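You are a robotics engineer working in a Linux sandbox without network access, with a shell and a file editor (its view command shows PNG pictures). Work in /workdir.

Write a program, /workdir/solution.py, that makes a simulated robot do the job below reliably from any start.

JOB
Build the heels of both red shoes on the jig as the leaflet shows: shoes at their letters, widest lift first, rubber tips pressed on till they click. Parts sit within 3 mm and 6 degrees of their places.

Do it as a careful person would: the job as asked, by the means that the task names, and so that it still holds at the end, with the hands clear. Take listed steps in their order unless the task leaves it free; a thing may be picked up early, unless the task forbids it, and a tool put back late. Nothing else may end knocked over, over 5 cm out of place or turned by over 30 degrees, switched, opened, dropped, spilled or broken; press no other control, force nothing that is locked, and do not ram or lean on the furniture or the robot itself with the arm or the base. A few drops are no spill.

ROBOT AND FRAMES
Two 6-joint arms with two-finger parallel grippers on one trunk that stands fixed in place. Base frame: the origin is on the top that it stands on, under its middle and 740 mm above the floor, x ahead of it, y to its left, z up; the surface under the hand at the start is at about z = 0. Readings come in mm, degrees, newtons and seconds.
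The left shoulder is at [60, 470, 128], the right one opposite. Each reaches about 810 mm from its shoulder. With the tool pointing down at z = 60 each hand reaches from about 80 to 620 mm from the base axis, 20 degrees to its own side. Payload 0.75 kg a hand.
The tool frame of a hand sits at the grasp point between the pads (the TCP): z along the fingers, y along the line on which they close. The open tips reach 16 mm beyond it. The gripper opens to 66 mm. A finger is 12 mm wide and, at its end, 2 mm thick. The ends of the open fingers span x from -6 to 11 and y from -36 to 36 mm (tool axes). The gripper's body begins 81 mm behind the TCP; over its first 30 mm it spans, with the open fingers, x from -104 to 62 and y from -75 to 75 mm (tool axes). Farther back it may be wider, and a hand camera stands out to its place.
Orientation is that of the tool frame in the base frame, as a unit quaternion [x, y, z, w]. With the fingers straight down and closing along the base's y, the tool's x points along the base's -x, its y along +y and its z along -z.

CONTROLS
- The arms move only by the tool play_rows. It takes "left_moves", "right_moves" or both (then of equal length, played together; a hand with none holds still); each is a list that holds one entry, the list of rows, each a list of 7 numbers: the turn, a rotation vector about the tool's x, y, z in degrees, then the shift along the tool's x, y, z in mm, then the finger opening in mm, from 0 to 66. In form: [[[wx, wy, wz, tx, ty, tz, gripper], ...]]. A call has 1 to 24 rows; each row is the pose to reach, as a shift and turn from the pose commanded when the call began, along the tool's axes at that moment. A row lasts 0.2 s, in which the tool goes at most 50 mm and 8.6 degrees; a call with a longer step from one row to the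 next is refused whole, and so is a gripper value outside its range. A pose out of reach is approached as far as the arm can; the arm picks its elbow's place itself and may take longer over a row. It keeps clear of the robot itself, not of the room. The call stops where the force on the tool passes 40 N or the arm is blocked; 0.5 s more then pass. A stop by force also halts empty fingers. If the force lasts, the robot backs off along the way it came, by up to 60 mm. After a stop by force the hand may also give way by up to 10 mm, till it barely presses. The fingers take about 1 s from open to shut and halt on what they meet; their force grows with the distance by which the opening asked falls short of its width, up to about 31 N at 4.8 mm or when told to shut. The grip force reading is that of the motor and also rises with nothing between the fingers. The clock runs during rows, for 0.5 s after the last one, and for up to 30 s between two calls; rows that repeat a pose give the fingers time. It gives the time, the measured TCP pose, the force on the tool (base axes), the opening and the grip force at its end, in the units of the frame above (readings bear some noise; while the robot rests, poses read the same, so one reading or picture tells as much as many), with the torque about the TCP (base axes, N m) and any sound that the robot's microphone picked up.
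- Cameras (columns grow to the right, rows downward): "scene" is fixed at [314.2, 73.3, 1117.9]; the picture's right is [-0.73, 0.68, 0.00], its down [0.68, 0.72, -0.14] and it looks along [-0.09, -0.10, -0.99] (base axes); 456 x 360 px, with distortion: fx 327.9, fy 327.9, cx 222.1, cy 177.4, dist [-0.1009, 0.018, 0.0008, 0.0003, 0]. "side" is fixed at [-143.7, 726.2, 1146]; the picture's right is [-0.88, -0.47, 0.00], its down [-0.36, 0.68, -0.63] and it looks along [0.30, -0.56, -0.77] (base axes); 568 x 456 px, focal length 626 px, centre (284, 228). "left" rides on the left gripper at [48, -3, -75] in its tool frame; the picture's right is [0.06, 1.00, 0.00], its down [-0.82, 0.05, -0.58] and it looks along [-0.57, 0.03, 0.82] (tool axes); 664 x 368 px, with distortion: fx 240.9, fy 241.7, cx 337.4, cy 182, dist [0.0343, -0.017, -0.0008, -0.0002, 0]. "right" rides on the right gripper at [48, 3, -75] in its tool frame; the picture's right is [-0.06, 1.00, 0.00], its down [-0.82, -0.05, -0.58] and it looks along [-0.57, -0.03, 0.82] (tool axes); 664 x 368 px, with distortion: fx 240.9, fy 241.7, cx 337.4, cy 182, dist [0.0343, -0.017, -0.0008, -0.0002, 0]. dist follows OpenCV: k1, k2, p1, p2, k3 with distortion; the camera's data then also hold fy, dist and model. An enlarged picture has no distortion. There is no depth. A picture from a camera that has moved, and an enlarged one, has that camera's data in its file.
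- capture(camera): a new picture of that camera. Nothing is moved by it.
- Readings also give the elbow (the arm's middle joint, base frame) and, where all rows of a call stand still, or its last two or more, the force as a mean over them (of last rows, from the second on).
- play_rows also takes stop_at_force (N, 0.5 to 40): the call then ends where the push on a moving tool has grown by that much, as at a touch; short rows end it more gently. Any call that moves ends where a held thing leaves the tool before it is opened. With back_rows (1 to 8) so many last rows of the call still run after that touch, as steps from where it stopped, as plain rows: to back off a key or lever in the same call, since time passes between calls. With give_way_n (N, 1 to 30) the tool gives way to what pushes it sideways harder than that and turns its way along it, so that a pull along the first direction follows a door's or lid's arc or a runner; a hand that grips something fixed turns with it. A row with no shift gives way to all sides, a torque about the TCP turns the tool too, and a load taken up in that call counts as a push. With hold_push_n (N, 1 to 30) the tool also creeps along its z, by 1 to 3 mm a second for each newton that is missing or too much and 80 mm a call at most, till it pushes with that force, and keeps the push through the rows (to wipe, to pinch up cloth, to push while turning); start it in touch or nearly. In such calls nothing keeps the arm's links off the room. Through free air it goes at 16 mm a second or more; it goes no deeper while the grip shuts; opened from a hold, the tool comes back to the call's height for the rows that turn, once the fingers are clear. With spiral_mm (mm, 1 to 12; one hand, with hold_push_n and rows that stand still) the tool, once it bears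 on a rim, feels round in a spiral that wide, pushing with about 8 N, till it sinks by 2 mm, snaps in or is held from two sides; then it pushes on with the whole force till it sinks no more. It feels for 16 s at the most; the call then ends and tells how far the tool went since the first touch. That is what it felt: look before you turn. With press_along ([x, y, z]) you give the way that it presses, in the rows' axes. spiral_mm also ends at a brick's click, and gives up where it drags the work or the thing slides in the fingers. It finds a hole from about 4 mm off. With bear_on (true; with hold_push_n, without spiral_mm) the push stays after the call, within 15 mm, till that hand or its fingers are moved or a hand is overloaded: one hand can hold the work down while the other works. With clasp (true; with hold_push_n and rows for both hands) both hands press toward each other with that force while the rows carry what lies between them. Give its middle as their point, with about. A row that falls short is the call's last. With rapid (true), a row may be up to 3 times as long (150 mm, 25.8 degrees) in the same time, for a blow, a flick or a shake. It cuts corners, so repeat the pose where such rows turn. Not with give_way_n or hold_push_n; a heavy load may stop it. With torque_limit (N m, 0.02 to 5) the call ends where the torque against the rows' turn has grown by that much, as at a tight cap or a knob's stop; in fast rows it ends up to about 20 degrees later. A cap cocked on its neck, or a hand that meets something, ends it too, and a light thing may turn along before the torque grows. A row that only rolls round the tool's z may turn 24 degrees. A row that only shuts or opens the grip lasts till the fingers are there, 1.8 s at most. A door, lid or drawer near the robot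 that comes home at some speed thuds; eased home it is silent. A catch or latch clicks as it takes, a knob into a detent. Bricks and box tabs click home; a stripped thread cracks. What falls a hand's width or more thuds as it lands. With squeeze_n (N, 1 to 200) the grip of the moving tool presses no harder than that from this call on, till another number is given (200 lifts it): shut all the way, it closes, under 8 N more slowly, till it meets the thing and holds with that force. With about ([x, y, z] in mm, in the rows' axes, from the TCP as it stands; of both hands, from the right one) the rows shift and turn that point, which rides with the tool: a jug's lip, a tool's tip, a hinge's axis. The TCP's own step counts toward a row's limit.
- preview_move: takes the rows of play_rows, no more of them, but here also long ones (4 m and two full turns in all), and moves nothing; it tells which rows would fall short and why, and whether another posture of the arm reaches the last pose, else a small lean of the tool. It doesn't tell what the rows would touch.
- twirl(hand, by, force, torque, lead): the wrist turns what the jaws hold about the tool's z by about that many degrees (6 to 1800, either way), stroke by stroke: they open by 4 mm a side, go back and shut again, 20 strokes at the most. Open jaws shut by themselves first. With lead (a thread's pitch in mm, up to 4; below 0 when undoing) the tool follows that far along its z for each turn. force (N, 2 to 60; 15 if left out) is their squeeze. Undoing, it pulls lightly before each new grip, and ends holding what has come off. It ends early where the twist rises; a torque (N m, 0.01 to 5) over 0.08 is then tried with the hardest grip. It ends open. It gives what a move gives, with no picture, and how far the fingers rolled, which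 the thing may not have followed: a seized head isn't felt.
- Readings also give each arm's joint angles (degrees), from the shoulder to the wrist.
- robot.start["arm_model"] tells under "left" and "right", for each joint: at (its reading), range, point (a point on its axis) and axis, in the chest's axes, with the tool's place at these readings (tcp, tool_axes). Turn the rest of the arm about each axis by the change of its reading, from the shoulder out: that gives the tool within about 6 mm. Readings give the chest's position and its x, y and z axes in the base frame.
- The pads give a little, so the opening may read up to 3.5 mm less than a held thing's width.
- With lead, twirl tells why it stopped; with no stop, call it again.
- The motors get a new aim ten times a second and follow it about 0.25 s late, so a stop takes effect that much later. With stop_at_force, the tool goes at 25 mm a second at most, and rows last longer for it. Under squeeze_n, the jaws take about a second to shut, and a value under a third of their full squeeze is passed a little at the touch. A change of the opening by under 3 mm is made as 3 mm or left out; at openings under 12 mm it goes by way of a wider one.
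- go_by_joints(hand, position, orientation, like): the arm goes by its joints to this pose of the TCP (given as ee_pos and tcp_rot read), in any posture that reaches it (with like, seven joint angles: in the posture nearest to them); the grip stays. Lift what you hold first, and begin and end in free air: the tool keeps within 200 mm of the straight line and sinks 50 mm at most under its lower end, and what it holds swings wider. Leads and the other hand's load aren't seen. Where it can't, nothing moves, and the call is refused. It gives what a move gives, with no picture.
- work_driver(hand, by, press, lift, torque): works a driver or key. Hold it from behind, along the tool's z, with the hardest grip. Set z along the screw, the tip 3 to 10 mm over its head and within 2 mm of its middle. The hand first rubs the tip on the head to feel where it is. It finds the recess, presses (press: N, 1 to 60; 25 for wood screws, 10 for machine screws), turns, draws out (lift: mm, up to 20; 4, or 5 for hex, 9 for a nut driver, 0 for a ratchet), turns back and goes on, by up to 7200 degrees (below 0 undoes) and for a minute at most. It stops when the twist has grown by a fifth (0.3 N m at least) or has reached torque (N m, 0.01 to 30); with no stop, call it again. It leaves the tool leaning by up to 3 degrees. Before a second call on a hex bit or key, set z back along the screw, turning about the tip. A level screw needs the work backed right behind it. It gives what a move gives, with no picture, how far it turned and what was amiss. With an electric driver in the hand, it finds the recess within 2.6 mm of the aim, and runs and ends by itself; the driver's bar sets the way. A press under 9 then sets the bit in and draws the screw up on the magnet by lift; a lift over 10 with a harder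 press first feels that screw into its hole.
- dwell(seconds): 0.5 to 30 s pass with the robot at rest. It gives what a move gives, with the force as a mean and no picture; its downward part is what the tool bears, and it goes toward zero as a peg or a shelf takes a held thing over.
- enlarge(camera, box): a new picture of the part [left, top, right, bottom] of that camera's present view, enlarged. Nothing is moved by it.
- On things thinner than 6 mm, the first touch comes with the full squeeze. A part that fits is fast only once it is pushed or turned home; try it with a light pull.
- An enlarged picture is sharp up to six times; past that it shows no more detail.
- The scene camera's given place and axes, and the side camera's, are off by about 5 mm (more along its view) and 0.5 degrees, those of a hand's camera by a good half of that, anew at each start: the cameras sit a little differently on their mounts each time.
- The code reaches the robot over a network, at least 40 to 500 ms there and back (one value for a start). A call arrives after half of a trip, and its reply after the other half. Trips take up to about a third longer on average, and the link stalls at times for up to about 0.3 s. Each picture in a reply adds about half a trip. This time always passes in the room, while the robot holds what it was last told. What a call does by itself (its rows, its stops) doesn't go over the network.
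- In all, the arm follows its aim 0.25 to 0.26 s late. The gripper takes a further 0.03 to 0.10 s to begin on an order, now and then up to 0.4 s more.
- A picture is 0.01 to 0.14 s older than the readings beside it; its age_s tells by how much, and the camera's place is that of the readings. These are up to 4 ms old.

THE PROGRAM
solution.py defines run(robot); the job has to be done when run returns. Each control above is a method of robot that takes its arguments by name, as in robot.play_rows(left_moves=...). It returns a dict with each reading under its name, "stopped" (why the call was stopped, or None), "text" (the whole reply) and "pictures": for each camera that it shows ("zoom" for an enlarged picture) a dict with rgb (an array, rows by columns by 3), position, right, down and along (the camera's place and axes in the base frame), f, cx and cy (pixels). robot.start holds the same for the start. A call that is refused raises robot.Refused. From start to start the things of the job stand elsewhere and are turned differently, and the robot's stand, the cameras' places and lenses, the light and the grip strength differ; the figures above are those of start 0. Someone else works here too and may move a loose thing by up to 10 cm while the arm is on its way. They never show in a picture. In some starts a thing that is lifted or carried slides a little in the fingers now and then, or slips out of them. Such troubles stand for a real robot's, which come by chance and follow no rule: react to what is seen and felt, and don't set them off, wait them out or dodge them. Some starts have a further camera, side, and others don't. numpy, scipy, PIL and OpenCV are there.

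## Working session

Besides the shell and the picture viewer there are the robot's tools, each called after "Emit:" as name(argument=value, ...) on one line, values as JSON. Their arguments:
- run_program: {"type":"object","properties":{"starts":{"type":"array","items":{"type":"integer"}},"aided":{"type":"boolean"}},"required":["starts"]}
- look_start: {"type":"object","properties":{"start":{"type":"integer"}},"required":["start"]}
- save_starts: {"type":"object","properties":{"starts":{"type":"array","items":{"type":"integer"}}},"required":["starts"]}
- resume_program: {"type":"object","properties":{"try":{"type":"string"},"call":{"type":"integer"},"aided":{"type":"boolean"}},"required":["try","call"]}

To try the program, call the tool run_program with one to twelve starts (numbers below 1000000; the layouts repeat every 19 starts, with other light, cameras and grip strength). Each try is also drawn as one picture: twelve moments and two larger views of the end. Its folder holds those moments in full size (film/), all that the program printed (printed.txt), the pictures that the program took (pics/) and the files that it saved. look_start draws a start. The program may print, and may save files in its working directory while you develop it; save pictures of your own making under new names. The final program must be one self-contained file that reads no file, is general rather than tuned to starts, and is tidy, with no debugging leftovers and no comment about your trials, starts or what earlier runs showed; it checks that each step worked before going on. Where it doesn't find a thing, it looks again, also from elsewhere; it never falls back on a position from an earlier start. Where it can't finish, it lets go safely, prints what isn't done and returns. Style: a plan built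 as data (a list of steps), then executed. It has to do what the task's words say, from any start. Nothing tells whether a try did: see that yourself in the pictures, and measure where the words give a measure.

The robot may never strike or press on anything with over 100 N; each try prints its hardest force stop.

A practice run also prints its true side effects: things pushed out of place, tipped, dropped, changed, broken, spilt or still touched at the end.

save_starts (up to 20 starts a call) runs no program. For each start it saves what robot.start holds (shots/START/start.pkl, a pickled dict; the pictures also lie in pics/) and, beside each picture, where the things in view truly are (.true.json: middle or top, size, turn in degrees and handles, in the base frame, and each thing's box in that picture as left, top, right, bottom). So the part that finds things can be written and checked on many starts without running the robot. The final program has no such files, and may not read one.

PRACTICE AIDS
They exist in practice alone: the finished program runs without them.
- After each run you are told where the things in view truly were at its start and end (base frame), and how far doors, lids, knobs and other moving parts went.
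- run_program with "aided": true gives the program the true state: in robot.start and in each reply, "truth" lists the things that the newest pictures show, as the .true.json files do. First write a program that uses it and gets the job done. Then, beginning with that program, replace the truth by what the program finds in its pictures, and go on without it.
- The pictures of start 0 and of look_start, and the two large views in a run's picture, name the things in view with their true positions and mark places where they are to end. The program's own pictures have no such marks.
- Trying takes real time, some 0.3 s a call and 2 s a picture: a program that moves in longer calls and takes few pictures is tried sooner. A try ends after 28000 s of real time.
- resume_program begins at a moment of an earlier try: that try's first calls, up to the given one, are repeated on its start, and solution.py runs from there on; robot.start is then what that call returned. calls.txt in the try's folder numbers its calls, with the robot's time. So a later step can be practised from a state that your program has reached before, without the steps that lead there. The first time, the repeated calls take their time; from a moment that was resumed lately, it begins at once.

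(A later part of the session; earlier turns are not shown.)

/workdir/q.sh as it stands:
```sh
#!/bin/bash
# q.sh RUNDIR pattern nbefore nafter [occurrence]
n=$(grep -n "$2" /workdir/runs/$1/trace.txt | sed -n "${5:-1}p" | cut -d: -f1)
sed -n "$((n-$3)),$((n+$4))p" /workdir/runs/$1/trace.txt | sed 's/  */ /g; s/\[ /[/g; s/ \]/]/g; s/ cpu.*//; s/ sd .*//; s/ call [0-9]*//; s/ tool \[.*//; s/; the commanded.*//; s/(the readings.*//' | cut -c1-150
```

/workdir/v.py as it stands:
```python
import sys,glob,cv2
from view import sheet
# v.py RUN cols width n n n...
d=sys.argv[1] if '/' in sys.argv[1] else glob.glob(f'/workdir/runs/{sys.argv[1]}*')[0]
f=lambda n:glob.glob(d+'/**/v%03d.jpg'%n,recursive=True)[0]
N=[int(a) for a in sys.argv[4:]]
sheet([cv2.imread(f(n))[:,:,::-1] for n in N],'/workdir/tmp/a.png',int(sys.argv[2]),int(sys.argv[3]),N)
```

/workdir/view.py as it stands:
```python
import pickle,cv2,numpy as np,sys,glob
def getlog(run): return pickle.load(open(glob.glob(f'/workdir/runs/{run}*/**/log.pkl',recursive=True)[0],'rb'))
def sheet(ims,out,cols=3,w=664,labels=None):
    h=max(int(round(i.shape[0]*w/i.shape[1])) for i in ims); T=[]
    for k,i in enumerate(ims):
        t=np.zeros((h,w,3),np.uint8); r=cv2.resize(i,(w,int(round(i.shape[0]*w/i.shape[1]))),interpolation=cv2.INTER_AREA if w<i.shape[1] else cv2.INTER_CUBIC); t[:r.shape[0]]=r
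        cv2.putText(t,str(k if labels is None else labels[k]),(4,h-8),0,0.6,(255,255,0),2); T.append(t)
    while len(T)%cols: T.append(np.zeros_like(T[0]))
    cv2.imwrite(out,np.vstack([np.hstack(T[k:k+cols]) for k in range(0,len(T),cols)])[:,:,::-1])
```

```bash
cd /workdir && cat src/f_job.py
```

```text
# ---------------------------------------------------------------- keeping track of the things

TRAVEL_HEIGHT = 200.0
# How far things may be nudged between two pictures.
NUDGE, FLAT_NUDGE = spread(5, 7, 6, 6), spread(0, 3, 6, 0)
# The play that a shoe has on its spindle or peg.
SEATED = spread(1.5, 1.5, 1.5, 1.5)
# Roll, pitch and height of the middle with which a shoe may stand, lean or lie.
SHOE_ATTITUDES = [(0, 0, 90), (0, 0, 70), (0, 30, 47), (25, 25, 45), (-25, 25, 45), (30, 0, 60), (-30, 0, 60),
                  (64, 8, 36), (-64, 8, 36), (82, -2, 36), (-82, -2, 36), (180, 0, 50)]


class Scene:
    """The things of the job, and the ways in which the arms look for them."""

    def __init__(self, robot):
        self.belief, self.random = Belief(), np.random.default_rng(1)
        self.arms = {side: Arm(robot, side, self.belief) for side in SIDES}
        self.things, self.hand, self.picture = [], hand_points(), None
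        self.jig = self.new_thing("jig", jig_shape(), nudge=FLAT_NUDGE)
        self.boards = {side: self.new_thing(f"{side} board", board_shape(side), nudge=FLAT_NUDGE) for side in SIDES}
        self.shoes, self.parts = {}, {}
        for side, sign in SIDES.items():
            shoe = self.shoes[side] = self.new_thing(f"{side} shoe", shoe_shape(side))
            shoe.middle, shoe.place = SHOE_MIDDLE, (self.jig, pose(*np.multiply(SEAT_ON_JIG, [1, sign, 1])))
            for layer, name in enumerate(PARTS):
                part = self.parts[side, name] = self.new_thing(f"{side} {name}", part_shape(name), landmark=False)
                part.place = shoe, pose(z=layer * LAYER)

    def new_thing(self, name, shape, landmark=True, nudge=NUDGE):
        self.things.append(self.belief.add(Thing(name, shape, None, landmark, nudge), np.ones(6)))
        return self.things[-1]

    def stand_of(self, side):
        return self.boards[side], pose(*np.multiply(SEAT_ON_BOARD, [1, SIDES[side], 1]))

    # ------------------------------------------------------------ getting about

    def clearance(self, tool, held=None):
        """How much room the open gripper has to spare at this pose; held is the thing that it grips."""
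        points = placed(tool, self.hand)
        x, y, z = points.T
        leaflet, trunk = 0.9 * (490 - x) + 0.45 * z, np.hypot(x, y) - 65
        room = np.min([z, leaflet, trunk], axis=0)
        for thing in self.things:
            if thing.found and not isinstance(thing.parent, Arm):
                own = placed(inv(thing.pose), points)
                gap = np.min([(own @ planes[:, :3].T + planes[:, 3]).max(axis=1) for planes in thing.shape.solids], 0)
                room = np.minimum(room, gap + 99 * (thing is held) * (self.hand[:, 2] > -45))
        return (room - np.minimum(0.12 * (FINGER_REACH - self.hand[:, 2]), 8)).min()

    def travel(self, arm, goal, away=None, pace=36.0):
        """Goes to the goal, by way of the travel height if it is not close by; precisely if away is given."""
        here, via = arm.pose, []
        across, _, turn = offset(here, goal)
        if across > 45 or turn > 25:
            height = TRAVEL_HEIGHT + 60 * (turn > 25 and arm.load in self.shoes.values())
            via = [raised(end, height - end[2, 3]) for end in (here, goal) if end[2, 3] < height - 5]
        if away is None:
            arm.move(*via, goal, pace=pace)
        else:
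            arm.approach(goal, away, via, pace)

    def park(self, side):
        self.travel(self.arms[side], hand_pose(290, 330 * SIDES[side], 240))

    # ------------------------------------------------------------ looking

    def look(self, arm, *wanted):
        """Takes a picture and updates the held thing, the wanted things and the landmarks; gives those seen."""
        self.picture = arm.photograph()
        if not arm.load and arm.width > OPEN - 1:
            self.see(arm.fingers)
        seen = []
        for thing in sorted(self.things, key=lambda thing: (thing is not arm.load, not thing.landmark,
                                                            thing not in wanted)):
            if thing is arm.load or thing in wanted:
                seen += [thing] * self.see(thing, self.leeways(arm, thing))
            elif thing.found and thing.landmark:
                self.see(thing)
        return seen

    @staticmethod
    def leeways(arm, thing):
        """What may have moved, and how far, if a thing does not show where it was; the likeliest comes first."""
        if thing is arm.load:
            return [(thing, SLIDE * size) for size in (0.08, 1, 3)]
        return [(thing, STILL)] + [(arm.flex, 2 * FLEX)] * thing.landmark + [(thing, thing.nudge)]

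    def see(self, thing, leeways=None):
        """Fits a thing to the last picture; with leeways it is sought farther and farther off till it fits well."""
        best, support = None, 0
        for widened, (moved, leeway) in enumerate(leeways or [(thing, STILL)]):
            sighting = Sighting(self.picture, thing, self.things, moved, leeway)
            fit = sighting.attempt(self.random, bool(leeways))
            if credible(fit) and (fit.colour > 0 if leeways else beyond_doubt(fit)):
                if not widened or fit.support > max(support + 0.07, 0.68):
                    best, support = (sighting, fit), fit.support
            if support > 0.85:
                break
        if best:
            Sighting.accept(*best)
        return bool(best)

    def require(self, arm, *wanted):
        seen = self.look(arm, *wanted)
        for thing in wanted:
            if thing not in seen:
                thing.found = thing is arm.load
                raise Setback(f"the {thing.name} is not where it was")

    def spots(self, side, pitch, height, rivals, distance):
        """Poses on a grid, a new one each time, over this side of the table and away from the rivals found."""
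        spots = np.mgrid[40:510:pitch, -100:560:pitch, height:height + 1].reshape(3, -1).T * [1, SIDES[side], 1]
        spots = spots + self.jig.pose[:3, 3] * [0, 1, 0] + self.random.uniform(-pitch, pitch, 3) * [0.5, 0.5, 0]
        for rival in rivals:
            if rival.found:
                spots = spots[norm(spots - (rival.pose @ rival.middle)[:3, 3], axis=1) > distance]
        frames = np.tile(np.eye(4), (len(spots), 1, 1))
        frames[:, :3, 3] = spots
        return frames

    def best_scored(self, score, thing, frames, count=3000):
        if not len(frames):
            return frames
        seen = inv(self.picture.camera.pose) @ frames
        scores = np.concatenate([score(thing.shape, some) for some in np.array_split(seen, 1 + len(seen) // 2000)])
        return frames[np.argsort(-scores)[:min(count, np.count_nonzero(scores > 0.03))]]

    def hunt_part(self, side, part, tipped=6.0):
        """Searches the last picture for a part on the table, the board, the jig or its shoe, tipped by so much."""
        frames, shoe = list(self.spots(side, 6, 12, self.parts.values(), 25)), self.shoes[side]
        if shoe.found:
            slope = np.gradient(SOLE[:, 3], SOLE[:, 0])
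            frames += [shoe.pose @ pose(x, y, np.interp(x, SOLE[:, 0], SOLE[:, 3]),
                                        pitch=-np.interp(x, SOLE[:, 0], slope) / DEG)
                       for x in range(30, 200, 6) for y in range(-30, 31, 6)]
            frames += [shoe.pose @ pose(x, y, z, roll=roll) for x in range(-24, 25, 6) for y in range(-18, 19, 6)
                       for z, roll in ((part.place[1][2, 3], 0), (PIN_HEIGHT, 0), (30, 27), (30, -27))]
        frames = self.best_scored(self.picture.blob_score, part, np.array(frames), 600)
        frames = np.concatenate([frames @ pose(yaw=yaw) for yaw in range(0, 360, 24)])
        return self.hunt(part, frames, 3.5, spread(tipped, 10, 4, 6), least_edges=30, least_colour=0.05)

    def hunt_shoe(self, side, shoe):
        """Searches the last picture for a shoe that may stand, lean or lie anywhere on this side."""
        picture, frames = self.picture, []
        leather = cv2.blur(np.maximum(picture.colour("red"), 0.6 * picture.colour("tan")) * picture.free, (15, 15))
        for roll, pitch, height in SHOE_ATTITUDES:
            spots = self.spots(side, 12, height, self.shoes.values(), 40)
            likely = leather[picture.cells(picture.project((inv(picture.camera.pose) @ spots)[:, :3, 3]))]
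            spots = spots[np.argsort(-likely)[:min(450, np.count_nonzero(likely > 0.15))]]
            frames += [spots @ pose(0, 0, 0, yaw, pitch, roll) @ inv(SHOE_MIDDLE) for yaw in range(0, 360, 15)]
        frames = self.best_scored(picture.colour_score, shoe, np.concatenate(frames), 8000)
        return self.hunt(shoe, frames, 6, spread(9, 7, 7, 10), least_edges=70, least_colour=0.27)

    def hunt(self, thing, frames, slack, deviations, least_edges, least_colour):
        """Tries the most promising of these poses in the last picture, and takes the best fit."""
        picture, trials, last = self.picture, [], thing.pose
        frames = self.best_scored(lambda shape, seen: picture.score(shape, seen, slack), thing, frames)
        while len(frames) and len(trials) < 8:
            seed = frames[0]
            frames = frames[(norm(((frames - seed) @ thing.middle)[:, :3, 3], axis=1) > 4 * slack)
                            | ((frames[:, :3, :3] * seed[:3, :3]).sum(axis=(1, 2)) < 2.3)]
            thing.suppose(seed, deviations)
            trials.append((Sighting(picture, thing, self.things).attempt(self.random, True), seed))
        trials = [(fit, seed) for fit, seed in trials if credible(fit) and fit.count > least_edges
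                  and fit.support > 0.6 and fit.colour > least_colour and fit.surprise < 18]
        if trials:
            fit, seed = max(trials, key=lambda trial: merit(trial[0]))
            thing.suppose(seed, deviations)
            Sighting(picture, thing, self.things).accept(fit)
        else:
            thing.suppose(last, deviations)
        return thing.found

    def locate(self, side, thing):
        """Looks for a thing whose place is not known: first where it was last, then from other places."""
        arm, sign = self.arms[side], SIDES[side]
        x, y, _ = (thing.pose @ thing.middle)[:3, 3]
        height = 230 if thing.landmark else TRAVEL_HEIGHT
        views = [(x - 95, y, 0), (x - 10, y, 0), (x - 130, y - 70 * sign, 0), (x - 40, y + 70 * sign, 0)]
        views += [(x, sign * y, lean) for x, lean in ((200, 0), (330, 0), (330, -25)) for y in (60, 200, 350)]
        for x, y, lean in views:
            if thing.found:
                return
            x, y, yaw = (x, y, 0) + self.random.uniform(-15, 15, 3)
            self.travel(arm, hand_pose(np.clip(x, 110, 380), sign * np.clip(sign * y, 0, 450), height, lean, yaw))
            self.look(arm)
            if (self.hunt_shoe if thing.landmark else self.hunt_part)(side, thing):
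                self.confirm(side, thing)
        if not thing.found:
            raise Setback(f"the {thing.name} was not found")

    def confirm(self, side, thing):
        """Takes a second look, from another side, at a thing that a hunt has found."""
        arm, sign = self.arms[side], SIDES[side]
        x, y, _ = (thing.pose @ thing.middle)[:3, 3]
        x, y = np.clip(x - 65, 100, 400), sign * np.clip(sign * y + 35, 0, 480)
        self.travel(arm, hand_pose(x, y, TRAVEL_HEIGHT, yaw=-28 * sign))
        thing.loosen(spread(1, 1, 3, 3))
        thing.found = thing in self.look(arm, thing)

    def locate_plate(self, side, plate, guess):
        """Looks for the jig or a board; unless it is known already, it is sought all around this guess."""
        arm, sign = self.arms[side], SIDES[side]
        if not plate.found:
            plate.suppose(guess, np.array([0.1, 0.1, 6, 30, 50, 0.5]))
        for back, out in ((100, 0), (70, 80), (130, -50), (40, -30), (160, 60)):
            x, y = guess[0, 3] - back, sign * guess[1, 3] + out
            self.travel(arm, hand_pose(np.clip(x, 150, 380), sign * np.clip(y, 50, 450), 230, lean=3))
            if plate in self.look(arm, plate):
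                return
        plate.found = False
        raise Setback(f"the {plate.name} was not found")

    def regain(self, side, plate):
        """Finds the jig, with the shoes on it, or a board anew; a hand that holds something leaves it to the other."""
        if self.arms[side].load:
            self.park(side)
            side = OTHER[side]
        mounted = [shoe for shoe in self.shoes.values() if shoe.parent is plate is self.jig]
        for shoe in mounted:
            shoe.suppose(shoe.place[1], SEATED, plate)
            shoe.found = True
        plate.found = False
        self.locate_plate(side, plate, pose(*plate.pose[:2, 3], yaw=heading(plate.pose)))
        seen = self.look(self.arms[side], *mounted)
        for shoe in mounted:
            shoe.found = shoe in seen
        self.park(side)

    def calibrate(self, side):
        """Finds how the camera sits on the hand, by the best of several searches for the fingers."""
        arm, trials = self.arms[side], []
        for x in (290, 210, 250):
            self.travel(arm, hand_pose(x + self.random.uniform(-15, 15), 330 * SIDES[side], 240))
            sighting = Sighting(arm.photograph(), arm.fingers, [])
            trials += [(sighting, sighting.attempt(self.random, True)) for _ in range(4)]
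        trials = [(sighting, fit) for sighting, fit in trials if credible(fit) and fit.support > 0.75]
        if not trials:
            raise Setback(f"the {arm.fingers.name} were not found")
        Sighting.accept(*max(trials, key=lambda trial: merit(trial[1])))

    def survey(self, side):
        arm, sign, board, shoe = self.arms[side], SIDES[side], self.boards[side], self.shoes[side]
        self.locate_plate(side, self.jig, pose(330, 20))
        self.locate_plate(side, board, self.jig.pose @ pose(20, sign * 280))
        stand = spot(self.stand_of(side))
        self.travel(arm, levelled(stand) @ hand_pose(5, sign * 25, 130))
        shoe.suppose(stand, spread(3, 5, 12, 4))
        self.look(arm, shoe)
        self.travel(arm, levelled(board.pose) @ hand_pose(-75, sign * 55, 190))
        self.look(arm, board)
        for part in (self.parts[side, name] for name in PARTS):
            if not part.found:
                part.suppose(board.pose @ pose(0, sign * 50), STILL)
                self.hunt_part(side, part, tipped=1.5)
        arm.gauge_friction()


# ---------------------------------------------------------------- the job

# The pull that draws a shoe off its peg.
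SHOE_WEIGHT = 6.0
SPINDLE_DEPTH = 24.0
# A held shoe meets the spindle best this far ahead and outward of its seat.
SPINDLE_AIM = (1.3, 1.0)
# How a thing may shift as the fingers close on it, in the tool's axes.
SETTLING = np.array([1.5, 1.0, 2.0, 0.6, 1.5, 0.7])
# How far ahead of the middle between its holes a part is gripped.
PINCH_X = 6.85
# Where a lift is aimed in turn, as seen from its place, till it goes on.
AIMS = [(0, 0), (0, 0), (-1.5, 0), (0, -1.5), (1.5, 0), (0, 1.5)]
< truncated lines 274-390 >
...along the fingers."""
        def goal(distance):
            return backed(grasp(), distance) @ inv(arm.fingers.value)

        away = -grasp()[:3, 2]
        arm.grip = OPEN
        self.travel(arm, goal(standoff + 35), away)
        thing.loosen(spread(0.3, 1, 2, 1))
        self.require(arm, thing)
        self.line_up(arm, lambda: goal(standoff), [thing], away, across=1.5, turn=2.5)
        if arm.advance(goal(0), away, extra=4) > 5:
            thing.found = False
            raise Setback(f"the fingers do not get around the {thing.name}")
        self.look(arm, thing)
        thing.hand_to(arm)
        arm.load, self.sources[arm.side], self.retries = thing, (thing.pose, arm.pose), RETRIES
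        arm.set_grip(0)
        thing.loosen(SETTLING)
        self.boards[arm.side].loosen(spread(0, 0.5, 1.5, 0))
        if arm.width > widest:
            arm.let_go()
            arm.set_grip(OPEN)
            raise Setback(f"the fingers closed on more than the {thing.name}")

    def set_down(self, arm, place, hover, rest, pace, leeway):
        """Threads the held thing on from hover above its place, and lets it go at rest() above it."""
        thing, base = arm.load, place[0]

        def goal(height):
            return raised(spot(place), height) @ inv(thing.value)

        def verify(height):
            self.require(arm, thing)
            across, above, _ = misfit(thing, place)
            if across > leeway or above > height + (5 if thing.landmark else 3):
                arm.rise(max(hover - above, 0) + 10)
                raise Setback(f"the {thing.name} did not go on")

        wanted = [thing] if thing.landmark else [thing, base]
        self.travel(arm, goal(hover + 15), UP, pace)
        self.require(arm, *wanted)
        self.line_up(arm, lambda: goal(hover), wanted, pace=pace)
        threaded = max(hover - 15, rest())
        arm.advance(goal(threaded), extra=2)
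        verify(threaded)
        if threaded > rest() + 1:
            arm.advance(goal(rest()), extra=6)
            if thing.landmark:
                verify(rest() + 3)
        arm.let_go(base)
        arm.set_grip(OPEN)
        arm.rise(hover + 30 - max(rest(), 0))

    # ------------------------------------------------------------ the shoes

    def first_with_room(self, side, places):
        """The first of these places at which the hand that holds the shoe has room, else the roomiest."""
        arm, shoe = self.arms[side], self.shoes[side]
        return max(places, key=lambda place: min(self.room_for(arm, spot(place) @ inv(shoe.value), UP, shoe), -2))

    def seats(self, side):
        """Where a shoe that is held by its waist can go: the jig, or else its stand to be taken anew."""
        return [self.shoes[side].place, self.stand_of(side)]

    def landings(self, side, up):
        """Where a shoe that is held by sole and instep can go, so that its waist comes within reach.

        It can be laid on the free table. With its outer side up that does not suffice: then it has
        to be stood beside its peg.
        """
        sign, (board, stand) = SIDES[side], self.stand_of(side)
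        standing = stand @ pose(*TOE, yaw=-12 * sign, pitch=-3) @ inv(pose(*TOE))
        lying = pose(*np.multiply(LANDING, [1, sign, 1]), 90 * up - 30 * sign, 4, 68 * up) @ inv(SHOE_MIDDLE)
        return [(board, standing)] * int(up == sign) + [(None, lying)]

    def take_shoe(self, side):
        """Takes a shoe by its waist or, if it lies on its side among other things, by sole and instep."""
        arm, shoe = self.arms[side], self.shoes[side]
        up = np.sign(shoe.pose[2, 1])
        landings = self.landings(side, up)
        if norm(((shoe.pose - spot(landings[-1])) @ SHOE_MIDDLE)[:3, 3]) < 70:
            landings.pop()
        if tilt(shoe.pose) > 48 and landings:
            grasp = self.choose_grasp(arm, shoe, instep_grasps(side, up), landings)
            self.pick(arm, shoe, lambda: shoe.pose @ grasp, 50)
        else:
            grasp = self.choose_grasp(arm, shoe, waist_grasps(side), self.seats(side))
            self.pick(arm, shoe, lambda: shoe.pose @ grasp, 32)
        arm.rise(70, SHOE_WEIGHT)
        self.boards[side].loosen(spread(0, 1.5, 4, 0))
        arm.flex.loosen(FLEX)

    def lay_out(self, side):
        arm, shoe = self.arms[side], self.shoes[side]
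        landing = spot(self.first_with_room(side, self.landings(side, -np.sign(shoe.value[2, 1]))))
        self.travel(arm, raised(landing, 35) @ inv(shoe.value), UP, 20)
        self.look(arm)
        arm.advance(landing @ inv(shoe.value), extra=3)
        arm.let_go()
        arm.set_grip(OPEN)
        arm.move(backed(arm.pose, 70))
        shoe.found = False

    def on_jig(self, side):
        across, above, turn = misfit(self.shoes[side])
        return self.shoes[side].found and across < 4 and abs(above) < 3.5 and turn < 2.5

    def mount_shoe(self, side):
        arm, shoe = self.arms[side], self.shoes[side]
        if not arm.load:
            if shoe.parent is self.jig and shoe.found and not self.on_jig(side):
                self.regain(side, self.jig)
            self.locate(side, shoe)
            if self.on_jig(side):
                return
            self.take_shoe(side)
        if not by_waist(shoe):
            self.lay_out(side)
            raise Setback(f"the {shoe.name} has yet to be taken by its waist")
        self.require(arm, shoe)
        base, own = self.first_with_room(side, self.seats(side))
        self.travel(arm, base.pose @ own @ pose(-95, 110 * SIDES[side], 60) @ inv(shoe.value), UP, 20)
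        if base not in self.look(arm, base):
            self.regain(side, base)
            raise Setback(f"the {base.name} was not where it had been")
        arm.move(raised(base.pose @ own, 55) @ inv(shoe.value), pace=20)
        aim = own @ pose(*np.multiply(SPINDLE_AIM, [1, SIDES[side]]))
        self.set_down(arm, (base, aim), SPINDLE_DEPTH + 7, lambda: -1, 20, 6)
        shoe.suppose(own, SEATED, base)

    def check_shoe(self, side):
        """Looks at the shoe from above and, if that leaves doubt, from the side."""
        arm, shoe = self.arms[side], self.shoes[side]
        for aside in (20, 70):
            self.travel(arm, levelled(shoe.pose) @ hand_pose(-15, aside * SIDES[side], 85, lean=5))
            shoe.found = shoe in self.look(arm, shoe)
            if self.on_jig(side):
                return
        raise Setback(f"the {shoe.name} does not sit on the jig")

    # ------------------------------------------------------------ the lifts and tips

    def on_pins(self, side, name):
        part = self.parts[side, name]
        across, above, turn = misfit(part)
        widest, highest = (TIP_LEEWAY, PERCH + 1.5) if name == TIP else (2.5, 6)
        return part.found and across < widest and -4 < above < highest and turn < 10

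    def on_block(self, side, name):
        own = inv(self.boards[side].pose) @ self.parts[side, name].pose
        across = norm((BLOCKS * [1, SIDES[side], 1] - own[:3, 3])[:, :2], axis=1).min()
        return across < 11 and tilt(own) < 4 and abs(heading(own)) < 15

    def easy_lean(self, side):
        """The fingers lean where that spares the arm a stretch over the heel."""
        over_heel = self.shoes[side].pose @ hand_pose(10, 0, 50)
        return 20 * (self.arms[side].angles_for(over_heel)[2] < LEAST_BEND)

    def take_part(self, side, name):
        """Takes a part from its block, off the pins, or from wherever else it has come to lie."""
        arm, part, lean = self.arms[side], self.parts[side, name], self.easy_lean(side)
        widest = OPEN
        if self.on_block(side, name):
            grasp = pinch(0 if name == TIP else -2.5, lean)
        elif norm((part.pose - spot(part.place))[:3, 3]) < 40:
            grasp, widest = self.choose_grasp(arm, part, perched_grasps(lean), [part.place]), 2 * PARTS[name][2] + 1.9
        else:
            grasp = self.choose_grasp(arm, part, loose_grasps(lean), [part.place])
        self.pick(arm, part, lambda: (levelled(part.pose) if tilt(part.pose) < 4 else part.pose) @ grasp, 17, widest)
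        arm.rise(35)

    def add_part(self, side, name):
        arm, shoe, part = self.arms[side], self.shoes[side], self.parts[side, name]
        seat = part.place[1]
        if not arm.load:
            self.locate(side, part)
            if self.on_pins(side, name) and part not in self.refused:
                return
            self.refused.discard(part)
            self.take_part(side, name)
        self.require(arm, part)

        def rest():
            """The height at which the fingertips still clear the layer below."""
            tips = np.array([(x, sign * arm.width / 2, FINGER_REACH) for x in FINGERTIP for sign in (1, -1)])
            return max(name == TIP, -placed(inv(part.value), tips)[:, 2].min()) + 0.5

        hover = PIN_HEIGHT + 5 - seat[2, 3]
        if name == TIP:
            self.set_down(arm, part.place, hover, rest, 36, TIP_LEEWAY)
            part.suppose(raised(seat, PERCH), spread(1.5, 1.5, 0.8, 0.8), shoe)
        else:
            self.set_down(arm, (shoe, seat @ pose(*next(self.aims[part]))), hover, rest, 36, 3.5)
            part.suppose(seat, spread(0.4, 1, 0.4, 0.4), shoe)

    def check_part(self, side, name):
        """Looks at the heel from above and, if that leaves doubt, from the side."""
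        arm, shoe, part = self.arms[side], self.shoes[side], self.parts[side, name]
        for aside in (0, 45):
            view = spot(part.place) @ pose(y=aside * SIDES[side]) @ pinch(38, self.easy_lean(side))
            if norm((arm.pose - view)[:3, 3]) > 30:
                self.travel(arm, view)
            self.require(arm, shoe)
            part.found = self.see(part, self.leeways(arm, part))
            if self.on_pins(side, name):
                return
        raise Setback(f"the {part.name} does not sit on the pins")

    def press_tip(self, side):
        arm, shoe, tip = self.arms[side], self.shoes[side], self.parts[side, TIP]

        def goal(height):
            return shoe.pose @ pose(z=misfit(tip)[1] + height) @ tip.place[1] @ PRESS_POINT @ inv(arm.fingers.value)

        def clicked():
            return "snap" in arm.sounds or "click" in arm.sounds

        if tip in self.clicked and self.on_pins(side, TIP):
            return
        self.clicked.discard(tip)
        if tip in self.refused or not self.on_pins(side, TIP):
            self.add_part(side, TIP)
            self.check_part(side, TIP)
        arm.set_grip(0)
        self.line_up(arm, lambda: goal(6), [])
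        arm.sounds = ""
        self.refused.add(tip)
        try:
            arm.advance(goal(-1.5))
            arm.push(PRESS_FORCES, lambda: clicked() or arm.force[2] > 31)
        finally:
            if clicked():
                self.clicked.add(tip)
                self.refused.discard(tip)
            shoe.loosen(spread(1, 1, 0.5, 0.3))
            tip.suppose(raised(tip.place[1], PERCH * (not clicked())), spread(1, 1, 0.6, 1), shoe)
        arm.rise(40)
        arm.set_grip(OPEN)

    def check_tip(self, side):
        tip = self.parts[side, TIP]
        self.check_part(side, TIP)
        if tip not in self.clicked:
            raise Setback(f"the {tip.name} has not clicked home")

    # ------------------------------------------------------------ after a setback

    def back_off(self, side):
        """Frees the hand, and trusts the arm's calibration a little less."""
        arm = self.arms[side]
        arm.flex.loosen(FLEX)
        if not arm.load:
            if arm.pose[2, 3] < TRAVEL_HEIGHT - 20:
                arm.move(backed(arm.pose, 35))
            arm.set_grip(OPEN)

    def put_back(self, side):
        """Puts what the hand holds back as it lay or, if that leaves the hand no room, as it was gripped."""
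        arm, (lay, gripped) = self.arms[side], self.sources[side]
        goal = lay @ inv(arm.load.value)
        if self.room_for(arm, goal, UP, arm.load) < TIGHTEST:
            goal = gripped
        self.travel(arm, raised(goal, 40), UP, 20)
        arm.advance(goal)
        arm.let_go().found = False
        arm.set_grip(OPEN)

    def recover(self, side):
        """Gets ready for another attempt; a shoe that has gone out of sight may have moved with the jig."""
        arm, shoe = self.arms[side], self.shoes[side]
        self.retries -= 1
        if arm.load and (not any(arm.load in self.look(arm) for _ in range(2)) or self.retries < 0):
            self.put_back(side)
        self.back_off(side)
        if shoe.parent is self.jig and not (shoe.found and self.jig.found):
            self.regain(side, self.jig)

    def give_up(self, side):
        if self.arms[side].load:
            self.put_back(side)
        self.back_off(side)
        self.park(side)


Step = namedtuple("Step", "text action check subject")

PLAN = ([Step(f"clear the {side} hand", Job.park, None, (side,)) for side in SIDES]
        + [Step(f"calibrate the {side} camera", Job.calibrate, None, (side,)) for side in SIDES]
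        + [Step(f"find the things on the {side}", Job.survey, None, (side,)) for side in reversed(SIDES)]
        + [Step(f"set the {side} shoe on the jig", Job.mount_shoe, Job.check_shoe, (side,)) for side in SIDES]
        + [Step(f"put the {name} on the {side} shoe", Job.add_part, Job.check_part, (side, name))
           for name in PARTS if name != TIP for side in SIDES]
        + [step for side in SIDES for step in (
            Step(f"put the {TIP} on the {side} shoe", Job.add_part, Job.check_part, (side, TIP)),
            Step(f"press the {side} tip home", Job.press_tip, Job.check_tip, (side,)))]
        + [Step(f"make sure of the {side} shoe", Job.mount_shoe, Job.check_shoe, (side,)) for side in reversed(SIDES)]
        + [Step(f"clear the {side} hand", Job.park, None, (side,)) for side in SIDES])
ATTEMPTS = 15


def carry_out(job, step):
    """Works at a step till its check passes; gives None, or what kept it from being done."""
    side, trouble = step.subject[0], None
    for _ in range(ATTEMPTS):
        try:
            if abs(job.arms[OTHER[side]].pose[1, 3]) < 250:
                job.park(OTHER[side])
            if trouble:
                job.recover(side)
            step.action(job, *step.subject)
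            if step.check:
                step.check(job, *step.subject)
            return None
        except Setback as setback:
            trouble = setback
            print(f"Setback at '{step.text}': {setback}")
    return trouble


def run(robot):
    job = Job(robot)
    for number, step in enumerate(PLAN):
        trouble = carry_out(job, step)
        if trouble:
            print("Stopped:", trouble)
            print("Not done:", "; ".join(later.text for later in PLAN[number:] if later.check))
            for side in SIDES:
                carry_out(job, Step("let go", Job.give_up, None, (side,)))
            return
    print("Both heels are built.")
```

```bash
cd /workdir && sed -n 272,392p src/f_job.py
```

```text
# Where a lift is aimed in turn, as seen from its place, till it goes on.
AIMS = [(0, 0), (0, 0), (-1.5, 0), (0, -1.5), (1.5, 0), (0, 1.5)]
# How high a tip perches on the pins before it is pressed, and how far off their middle it may be.
PERCH, TIP_LEEWAY = 2.4, 1.6
PRESS_POINT = hand_pose(4.0, 0, TREAD + FINGER_REACH)
PRESS_FORCES = range(13, 35, 3)
# The least clearance accepted; it is counted beyond a margin of up to 8 mm.
TIGHTEST = -6.0
# How often the hand tries again before it takes a fresh grip.
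RETRIES = 3
# The middle of a shoe that lies on the free table behind the left board.
LANDING = (100.0, 215.0, 28.0)
# The point of a shoe that rests on the post of its stand.
TOE = (168.0, 0.0, 6.0)


def waist_grasps(side):
    """Tool poses that take a shoe by its waist from the side of the sole, each with its awkwardness."""
    return [((roll / 9) ** 2 + abs(lean - 12) / 12 + about / 60,
             pose(58, -3.6 * SIDES[side], 2 + 0.35 * abs(roll), roll=roll) @ hand_pose(0, 0, 0, lean) @ pose(yaw=about))
            for roll in range(-18, 19, 6) for lean in range(-36, 49, 12) for about in (0, 180)]


def instep_grasps(side, up):
    """Tool poses that take a shoe by sole and instep; up is the sign of its y axis that points upward."""
    instep = pose(85.5, -3.0 * SIDES[side], -6, pitch=-31)
    return [(roll / 12 + abs(lean) / 12 + about / 180,
             instep @ pose(z=0.2 * roll, roll=up * (roll - 90)) @ hand_pose(0, 0, 6, lean) @ pose(yaw=about))
            for roll in range(0, 31, 6) for lean in range(-24, 25, 12) for about in (0, 180)]


def pinch(height, lean, x=PINCH_X):
    """The tool's pose with the fingertips this high on a part, and their middle at x."""
    corner = FINGERTIP[int(lean >= 0)]
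    at_corner = hand_pose(x + np.mean(FINGERTIP) - corner, 0, height - abs(lean) / 25, lean)
    return at_corner @ pose(-corner, 0, -FINGER_REACH)


def perched_grasps(easy_lean):
    """Tool poses that take a part off the pins, each with its awkwardness."""
    return [(abs(lean - easy_lean) / 15, pinch(2.5, lean)) for lean in (0, 20, 35)]


def loose_grasps(easy_lean):
    """Tool poses that take a part lying loose, across or lengthwise, each with its awkwardness."""
    return [(abs(lean - easy_lean) / 15 + abs(aside) / 4 + abs(about) / 45,
             pose(-1.6 if about % 180 else PINCH_X, yaw=about) @ pinch(0.7, lean, aside))
            for lean in (-20, 0, 20, 35, 46) for aside in (-7, 0, 7) for about in (0, 90, -90, 180)]


def spot(place):
    """Where in the room a place is that is given as a thing, or None, and a pose on that."""
    base, own = place
    return base.pose @ own if base else own


def on_table(thing):
    """The pose of a thing, lifted if it is believed to reach well below the table."""
    lowest = placed(thing.pose, np.array(thing.shape.corners))[:, 2].min()
    return raised(thing.pose, max(0, -3 - lowest))


def by_waist(shoe):
    """Whether the fingers close on a held shoe from its two sides."""
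    return abs(shoe.value[1, 1]) > 0.8


def misfit(thing, place=None):
    """How far a thing is from its place: across, in height, and in degrees."""
    return offset(thing.pose, spot(place or thing.place))


class Job(Scene):
    """The handling of shoes and parts."""

    def __init__(self, robot):
        super().__init__(robot)
        self.clicked, self.refused, self.sources, self.tried, self.retries = set(), set(), {}, [], 0
        self.aims = {part: cycle(AIMS) for part in self.parts.values()}

    def line_up(self, arm, goal, wanted, away=UP, across=0.9, turn=1.5, pace=36.0):
        """Brings the tool to goal(), looking and correcting till it is there."""
        for attempt in range(6):
            self.travel(arm, goal(), away, pace)
            self.require(arm, *wanted)
            miss = offset(arm.pose, goal(), away)
            if miss[0] < across + 0.2 * attempt and abs(miss[1]) < 4 and miss[2] < turn + 0.3 * attempt:
                return
        raise Setback(f"the {arm.side} hand does not come to its place")

    def room_for(self, arm, tool, away, held):
        """The least clearance on the way in to this tool pose from the side away; none if out of reach."""
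        poses = [pose(*distance * away) @ tool for distance in (0, 25, 50)]
        room = min(self.clearance(each, held) for each in poses)
        return room if room > TIGHTEST and all(arm.posture(each)[1] < 1 for each in poses[::2]) else -np.inf

    def choose_grasp(self, arm, thing, grasps, places):
        """The least awkward of these grasps, given those tried before and the room here and at one of the places."""
        def crowding(tool, away):
            return 0.6 * max(0, 2 - self.room_for(arm, tool, away, thing))

        least, best, resting = np.inf, None, on_table(thing)
        for awkward, grasp in sorted(grasps, key=lambda choice: choice[0]):
            tool = resting @ grasp
            awkward += sum(4 / (1 + (norm(log(inv(tool) @ earlier)) / 8) ** 2) for earlier in self.tried)
            if awkward < least:
                awkward += crowding(tool, -tool[:3, 2]) + max(0, arm.angles_for(tool)[2] - FOLDED) / 2
            if awkward < least:
                awkward += min(crowding(spot(place) @ grasp, UP) + 2 * rank for rank, place in enumerate(places))
            if awkward < least:
                least, best = awkward, grasp
        if best is None:
            thing.found = False
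            raise Setback(f"the {thing.name} lies where the hand cannot take it")
        self.tried.append(resting @ best)
        return best

    def pick(self, arm, thing, grasp, standoff, widest=OPEN):
        """Takes a thing at the tool pose grasp(), coming along the fingers."""
        def goal(distance):
            return backed(grasp(), distance) @ inv(arm.fingers.value)
```

```bash
cd /workdir && ./q.sh 045_start416 "not where" 14 60 | cut -c1-210 | head -110
```

```text
 - right shoe n112 sup0.40 sur3 col0.75
 - right shoe n146 sup0.24 sur1 col0.27
 - right shoe n87 sup0.39 sur4 col0.28
 + right shoe n127 sup0.76 sur3 col1.22 in room [148.7 -274.6 30.1] ypr[120.7 0.6 75.9]
 == hunt True
 play right 9 t182 [98.8 -253.8 199.5] ypr[27.8 0.3 0.3] trail [1.2 0.9 -0.2] F [-0.3 3.5 2.] w 66.1 
PIC 23 right
 + right shoe n54 sup0.72 sur3 col0.78 in room [147.5 -275.2 32.5] ypr[121.2 1.7 75.2]
 + right board n88 sup0.68 sur1 col0.32 in room [346.8 -310.2 0.1] ypr[0.8 0. 0.1]
 - left board n33 sup0.48 sur1 col0.09
 == grasp [58. 3.6 8.3] ypr[0. -0. -18.]
 == SHORT via 2.4 [170.4 -193.1 200.] ypr[121.3 1.8 57.]
 play right 44 t201 [172.7 -187.9 74.] ypr[120.4 0.8 56.] trail [4.3 1.2 2.1] F [1.2 0.1 2.6] w 66.1 
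PIC 24 right
SETBACK the right shoe is not where it was
 play right 3 t203 [195.5 -175.4 90.3] ypr[121. 0.6 57.3] trail [1.2 -0.9 -1.2] F [-4.1 -5. 0.2] w 66.1 
 play right 1 t204 [195.9 -175.2 90.5] ypr[121.1 0.5 57.4] trail [1.6 -0.7 -1.] F [-4.1 -5. 0.8] w 66.1 
STEP set the right shoe on the jig
 == SHORT move 6.1 [195.9 -175.2 200.] ypr[121.1 0.5 57.4]
 play right 39 t214 [108.4 -233.7 223.5] ypr[12.4 0.6 -1.3] trail [1.7 2. -1.8] F [1.8 3.2 2.2] w 66.1 
PIC 25 right
 - right shoe n118 sup0.25 sur3 col0.15
 - right shoe n142 sup0.28 sur6 col0.51
 - right shoe n60 sup0.47 sur4 col-0.09
 - right shoe n99 sup0.24 sur7 col0.25
 + right shoe n160 sup0.93 sur9 col1.18 in room [149.6 -274.4 40.8] ypr[119.9 3.5 68.6]
 == hunt True
 play right 5 t222 [100.2 -255.9 194.2] ypr[28.2 0.8 -1.1] trail [3.3 1.7 -1.2] F [0.7 4.3 2.1] w 66.1 
PIC 26 right
 + right shoe n97 sup0.87 sur0 col0.94 in room [149.6 -274.4 40.7] ypr[119.7 3.5 68.6]
 + right board n90 sup0.69 sur4 col0.33 in room [346.4 -310.1 0.1] ypr[0.9 0.1 0.1]
 - left board n33 sup0.52 sur1 col0.08
 == grasp [58. 3.6 8.3] ypr[3.8 -11.4 -18.4]
 play right 45 t237 [177.2 -204.5 86.] ypr[110.4 -4.5 50.3] trail [4.3 0.5 3.1] F [1.8 0.6 2.2] w 66.1 
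PIC 27 right
SETBACK the right shoe is not where it was
 play right 3 t239 [196. -200. 105.9] ypr[110.9 -4.5 51.6] trail [-3.6 -2.1 0.6] F [-3.6 -4.1 0.2] w 66.1 
 play right 1 t240 [196.5 -199.4 106.4] ypr[111. -4.5 51.7] trail [-3. -1.6 1.1] F [-3.5 -3. -0.3] w 66.1 
STEP set the right shoe on the jig
 play right 44 t251 [108.4 -222. 223.4] ypr[-2.5 0.4 -1.6] trail [1.8 1.3 -1.2] F [2.8 4.1 2.5] w 66.1 
PIC 28 right
 - right shoe n110 sup0.39 sur2 col0.51
 - right shoe n89 sup0.36 sur5 col0.34
 + right shoe n130 sup0.75 sur17 col1.42 in room [156.5 -280.2 9.4] ypr[122.3 -9.7 73.4]
 == hunt True
 play right 8 t260 [100.4 -263.5 195.2] ypr[28.3 0.6 -1.2] trail [3.6 1.1 -0.2] F [0.6 4.3 2.9] w 66.1 
PIC 29 right
 + right shoe n59 sup0.76 sur11 col0.96 in room [158. -275.3 2.6] ypr[124.6 -11. 73.]
 - left board n33 sup0.52 sur2 col0.08
 == grasp [58. 3.6 4.1] ypr[-2.7 23.9 -6.6]
 == SHORT via 18.2 [162. -175.9 200.] ypr[146.7 -1. 64.5]
 play right 51 t278 [164. -175.6 46.2] ypr[146.7 -1. 64.7] trail [5.2 2. 2.8] F [0.8 1.8 1.3] w 66.1 
PIC 30 right
 - right shoe n112 sup0.22 sur5 col0.09
 - right shoe n109 sup0.28 sur20 col0.16
 + right shoe n107 sup0.99 sur12 col0.20 WIDE5 in room [150.8 -275.4 36.1] ypr[120. 2.8 67.3]
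 play right 12 t283 [139.1 -199.7 49.9] ypr[141.6 13.9 64.9] trail [4.9 2.2 0.8] F [-0.4 1. 2.] w 66.1 
PIC 31 right
 + right shoe n72 sup0.99 sur4 col0.15 in room [149.9 -275.4 36.2] ypr[120. 2.8 67.6]
 play right 10 t286 [138.4 -199.7 52.4] ypr[141.5 13.9 64.2] trail [4.8 2. 1.8] F [1.2 1.4 1.1] w 66.1 
PIC 32 right
 + right shoe n72 sup1.00 sur1 col0.15 in room [149.9 -275.4 36.1] ypr[120. 2.8 67.6]
 play right 10 t290 [138. -199.3 50.8] ypr[142.1 13.8 64.7] trail [4.4 2.2 0.8] F [0.6 0. 1.7] w 66.1 
PIC 33 right
 + right shoe n72 sup1.00 sur1 col0.21 in room [150. -275.4 36.1] ypr[120. 2.8 67.6]
 play right 10 t293 [125.4 -221.9 38.5] ypr[141.7 13.9 64.4] trail [7. 4.5 0.8] F [5.9 9.3 7.9] w 65.0 
 play right 3 t295 [124.4 -223.8 37.9] ypr[141.5 13.8 64.1] trail [7.6 5.3 1.6] F [4.4 9.9 8.1] w 65.0 
 play right 3 t296 [124.3 -223.9 38.] ypr[141.6 13.8 64.2] trail [7.9 5.6 2.] F [5.2 8.8 7.6] w 65.0 
 == advance 0.9 miss [1.3 0.3 -0.1]
PIC 34 right
 + right shoe n42 sup1.00 sur2 col0.09 in room [149.8 -275.4 36.5] ypr[120.1 2.9 67.6]
 play right 1 t299 [122.9 -226.7 37.5] ypr[141.7 13.8 64.8] trail [6.6 3.1 1.5] F [2. 1.7 6.2] w 53.5 
 play right 10 t301 [121.1 -228.2 104.2] ypr[141.9 14.1 65.2] trail [3.1 -0.1 -9.5] F [-0.6 -0.3 -6.9] w 53.5 
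PIC 35 right
 + right shoe n23 sup0.96 sur5 col0.14 in hand [-48.6 -2.9 -26.] ypr[0.1 -23.4 5.9]
```

```bash
cd /workdir && python v.py 045_start416 3 600 22 23 24 27 30 35 && ./q.sh 045_start416 "jig was not" 40 75 | cut -c1-200 | head -120
```

```text
 - left board n33 sup0.52 sur2 col0.08
 == grasp [58. 3.6 4.1] ypr[-2.7 23.9 -6.6]
 == SHORT via 18.2 [162. -175.9 200.] ypr[146.7 -1. 64.5]
 play right 51 t278 [164. -175.6 46.2] ypr[146.7 -1. 64.7] trail [5.2 2. 2.8] F [0.8 1.8 1.3] w 66.1 
PIC 30 right
 - right shoe n112 sup0.22 sur5 col0.09
 - right shoe n109 sup0.28 sur20 col0.16
 + right shoe n107 sup0.99 sur12 col0.20 WIDE5 in room [150.8 -275.4 36.1] ypr[120. 2.8 67.3]
 play right 12 t283 [139.1 -199.7 49.9] ypr[141.6 13.9 64.9] trail [4.9 2.2 0.8] F [-0.4 1. 2.] w 66.1 
PIC 31 right
 + right shoe n72 sup0.99 sur4 col0.15 in room [149.9 -275.4 36.2] ypr[120. 2.8 67.6]
 play right 10 t286 [138.4 -199.7 52.4] ypr[141.5 13.9 64.2] trail [4.8 2. 1.8] F [1.2 1.4 1.1] w 66.1 
PIC 32 right
 + right shoe n72 sup1.00 sur1 col0.15 in room [149.9 -275.4 36.1] ypr[120. 2.8 67.6]
 play right 10 t290 [138. -199.3 50.8] ypr[142.1 13.8 64.7] trail [4.4 2.2 0.8] F [0.6 0. 1.7] w 66.1 
PIC 33 right
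 + right shoe n72 sup1.00 sur1 col0.21 in room [150. -275.4 36.1] ypr[120. 2.8 67.6]
 play right 10 t293 [125.4 -221.9 38.5] ypr[141.7 13.9 64.4] trail [7. 4.5 0.8] F [5.9 9.3 7.9] w 65.0 
 play right 3 t295 [124.4 -223.8 37.9] ypr[141.5 13.8 64.1] trail [7.6 5.3 1.6] F [4.4 9.9 8.1] w 65.0 
 play right 3 t296 [124.3 -223.9 38.] ypr[141.6 13.8 64.2] trail [7.9 5.6 2.] F [5.2 8.8 7.6] w 65.0 
 == advance 0.9 miss [1.3 0.3 -0.1]
PIC 34 right
 + right shoe n42 sup1.00 sur2 col0.09 in room [149.8 -275.4 36.5] ypr[120.1 2.9 67.6]
 play right 1 t299 [122.9 -226.7 37.5] ypr[141.7 13.8 64.8] trail [6.6 3.1 1.5] F [2. 1.7 6.2] w 53.5 
 play right 10 t301 [121.1 -228.2 104.2] ypr[141.9 14.1 65.2] trail [3.1 -0.1 -9.5] F [-0.6 -0.3 -6.9] w 53.5 
PIC 35 right
 + right shoe n23 sup0.96 sur5 col0.14 in hand [-48.6 -2.9 -26.] ypr[0.1 -23.4 5.9]
 == SHORT via 27.3 [122.1 -228.8 260.] ypr[141.9 14. 65.4]
 play right 53 t316 [208.8 -181.7 174.5] ypr[-2.3 23.7 -6.9] trail [-0.1 1.7 1.1] F [0.2 0.8 -2.] w 53.5 
PIC 36 right
 + right shoe n23 sup1.00 sur3 col0.28 in hand [-48.5 -2.8 -25.4] ypr[-0.1 -23.3 6.]
 jig no fit
 jig no fit
 jig no fit
 play right 10 t319 [289.1 -328.7 235.9] ypr[0.3 0.9 -0.2] trail [-0.2 2.7 -2.2] F [4.5 2.6 -1.4] w 53.5 
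 play left 9 t322 [238.5 53.8 226.3] ypr[0.3 -3.5 1.1] trail [1.1 5.2 2.5] F [-2.5 7.4 -3.8] w 66.1 
PIC 37 left
 + jig n218 sup0.94 sur0 col0.36 in room [338.2 -24.5 0.] ypr[0.1 0. 0.]
PIC 38 left
 play left 10 t328 [292.2 329.1 235.7] ypr[0.1 0.4 0.5] trail [0.6 -1.5 0.6] F [3.4 -3.2 2.8] w 66.1 
SETBACK the jig was not where it had been
PIC 39 right
 + right shoe n25 sup0.64 sur3 col0.26 in hand [-48.4 -2.6 -25.1] ypr[-0.4 -23. 6.1]
STEP set the right shoe on the jig
PIC 40 right
 + right shoe n25 sup0.68 sur1 col0.25 in hand [-48.5 -2.5 -24.9] ypr[-0.4 -22.9 6.2]
 play right 21 t336 [214.1 -186. 176.4] ypr[-1.6 22.8 -6.1] trail [0.5 0.5 1.4] F [-0.1 0.7 -0.6] w 53.2 
PIC 41 right
 + right shoe n25 sup1.00 sur1 col0.27 in hand [-48.5 -2.4 -24.6] ypr[-0.4 -22.6 6.2]
 jig no fit
 jig no fit
 jig no fit
 play right 10 t340 [289.3 -327.2 234.9] ypr[-0. 1.2 -0.] trail [0.2 3.8 -2.8] F [3.4 2.7 -0.6] w 53.2 
 play left 10 t343 [237.3 53.2 223.1] ypr[0.3 -3.2 1.3] trail [0. 4.5 -0.3] F [-2.7 7. -3.4] w 66.1 
PIC 42 left
 + jig n217 sup0.94 sur0 col0.38 in room [337.9 -24.2 0.] ypr[0.2 0. 0.]
PIC 43 left
 play left 10 t349 [291.4 327.9 236.2] ypr[0. 0.5 0.5] trail [-0.2 -2.6 0.6] F [2.9 -2.3 3.1] w 66.1 
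SETBACK the jig was not where it had been
PIC 44 right
 + right shoe n26 sup0.69 sur5 col0.27 in hand [-48.6 -2.2 -24.] ypr[-0.7 -21.9 6.3]
STEP set the right shoe on the jig
PIC 45 right
 + right shoe n26 sup0.65 sur1 col0.27 in hand [-48.6 -2.2 -23.9] ypr[-0.7 -21.6 6.2]
 play right 21 t358 [212.8 -184.1 176.1] ypr[-1.6 21.6 -6.3] trail [-0.1 1.6 1.] F [-0.6 0.4 -1.8] w 53.2 
PIC 46 right
 + right shoe n26 sup1.00 sur1 col0.30 in hand [-48.6 -2.1 -23.7] ypr[-0.8 -21.4 6.3]
 jig no fit
 jig no fit
 jig no fit
 play right 10 t361 [289.8 -328.9 235.2] ypr[0.2 1.2 -0.1] trail [0.8 2.4 -2.7] F [4.9 2.6 -1.3] w 53.2 
 play left 10 t364 [236.4 52.4 224.2] ypr[0.2 -3.2 1.] trail [-0.9 3.8 0.8] F [-2. 7.6 -4.1] w 66.1 
PIC 47 left
 + jig n217 sup0.94 sur1 col0.39 in room [337.9 -24.9 0.1] ypr[0.1 0. 0.]
PIC 48 left
 play left 10 t370 [291.8 329.1 235.7] ypr[0.2 0.5 0.6] trail [0.3 -1.3 -0.1] F [3.7 -2.3 2.6] w 66.1 
SETBACK the jig was not where it had been
PIC 49 right
 + right shoe n26 sup0.69 sur4 col0.26 in hand [-48.8 -1.9 -23.4] ypr[-1.1 -21. 6.4]
STEP set the right shoe on the jig
PIC 50 right
 + right shoe n27 sup0.63 sur1 col0.26 in hand [-48.8 -1.8 -23.1] ypr[-1.1 -20.8 6.4]
 play right 21 t379 [214.4 -184.1 176.2] ypr[-1. 20.6 -6.3] trail [1.1 2. 0.8] F [0.5 -0.4 -1.1] w 53.2 
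PIC 51 right
 + right shoe n26 sup0.96 sur1 col0.30 in hand [-48.8 -1.8 -22.8] ypr[-1.2 -20.4 6.5]
 + jig n14 sup1.00 sur1 col0.04 in room [337.2 -24.2 0.5] ypr[0.3 0.1 0.1]
 play right 10 t383 [306.1 -76.5 164.9] ypr[-0.8 21.3 -7.7] trail [-1.1 -0.4 -5.3] F [-8. -8.5 -6.8] w 53.2 
 play right 10 t386 [308.3 -74. 158.6] ypr[-1.2 20.9 -7.] trail [-0.5 2.4 -2.9] F [-2.2 -2.5 -3.8] w 53.2 
PIC 52 right
 + right shoe n25 sup0.96 sur1 col0.29 in hand [-48.9 -1.7 -22.7] ypr[-1.2 -20.1 6.7]
 play right 10 t389 [309.4 -75. 151.6] ypr[-0.7 20. -6.2] trail [0.4 1.6 1.5] F [0.4 0.6 -2.4] w 53.2 
PIC 53 right
 + right shoe n25 sup0.96 sur1 col0.29 in hand [-49.1 -1.7 -22.2] ypr[-1.3 -19.8 6.7]
 play right 11 t393 [309. -74.7 143.8] ypr[-0.6 20. -6.7] trail [0.8 1.4 -2.1] F [-0.8 0. -2.1] w 53.2 
PIC 54 right
 + right shoe n25 sup0.96 sur0 col0.30 in hand [-49.1 -1.7 -22.1] ypr[-1.3 -19.6 6.8]
 play right 6 t396 [310.5 -75. 129.8] ypr[-0.8 19.9 -6.9] trail [2.8 0.9 -3.] F [2. 3.6 -1.] w 53.2 
 == advance -2.6 miss [1.9 -0.6 -2.6]
PIC 55 right
 + right shoe n27 sup0.96 sur19 col0.30 in hand [-49.3 -1.2 -20.9] ypr[-1.8 -18.3 7.]
 play right 7 t399 [307. -74.2 116.7] ypr[-0.4 19.4 -7.2] trail [-0.1 1.5 1.4] F [3.1 3.7 7.5] w 53.2 
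 play right 3 t401 [307. -74.2 116.6] ypr[-0.3 19.4 -7.2] trail [-0.1 1.5 2.8] F [2.2 3.8 9.] w 53.2 
 play right 3 t402 [307. -74.7 116.6] ypr[0.1 18.9 -6.8] trail [-0.1 1. 4.1] F [1.7 1.1 8.4] w 53.2 
 play right 3 t404 [307. -74.6 116.5] ypr[0.1 18.9 -6.8] trail [-0.1 1. 5.4] F [2.8 2.7 10.7] w 53.2 
 play right 3 t405 [307.1 -75.2 116.5] ypr[0.3 18.7 -6.4] trail [0. 0.5 6.7] F [3.4 3.8 12.7] w 53.2 
 play right 3 t407 [306.9 -75. 116.1] ypr[0.3 18.7 -6.4] trail [0. 0.5 7.3] F [-0.9 -0.7 10.] w 53.2 
 == advance 0.5 miss [-1.3 -0.7 0.5]
PIC 56 right
 + right shoe n26 sup1.00 sur1 col0.29 in hand [-49.2 -1.4 -21.3] ypr[-1.7 -18.6 6.8]
 play right 1 t409 [308.6 -74.3 109.8] ypr[0.2 18.5 -6.4] trail [1.5 1.2 1.4] F [-2.2 -3.5 0.8] w 66.1 
 play right 10 t412 [309.5 -73.6 171.3] ypr[0.3 18.5 -6.4] trail [0.8 1. -10.8] F [-0.5 -1.5 -3.4] w 66.1 
 play right 9 t415 [240.1 -96.3 190.5] ypr[0.9 -4.4 -1.1] trail [2.6 2.7 -5.4] F [2.9 6.3 1.9] w 66.1 
PIC 57 right
 + right shoe n146 sup0.90 sur0 col0.67 in jig [-84.3 -52.2 111.8] ypr[0.3 -0.2 -0.1]
 play right 12 t419 [288.9 -329.2 237.6] ypr[0.1 -0. 0.3] trail [1.1 1. -0.8] F [3.3 2.5 1.9] w 66.1 
STEP set the left shoe on the jig
```

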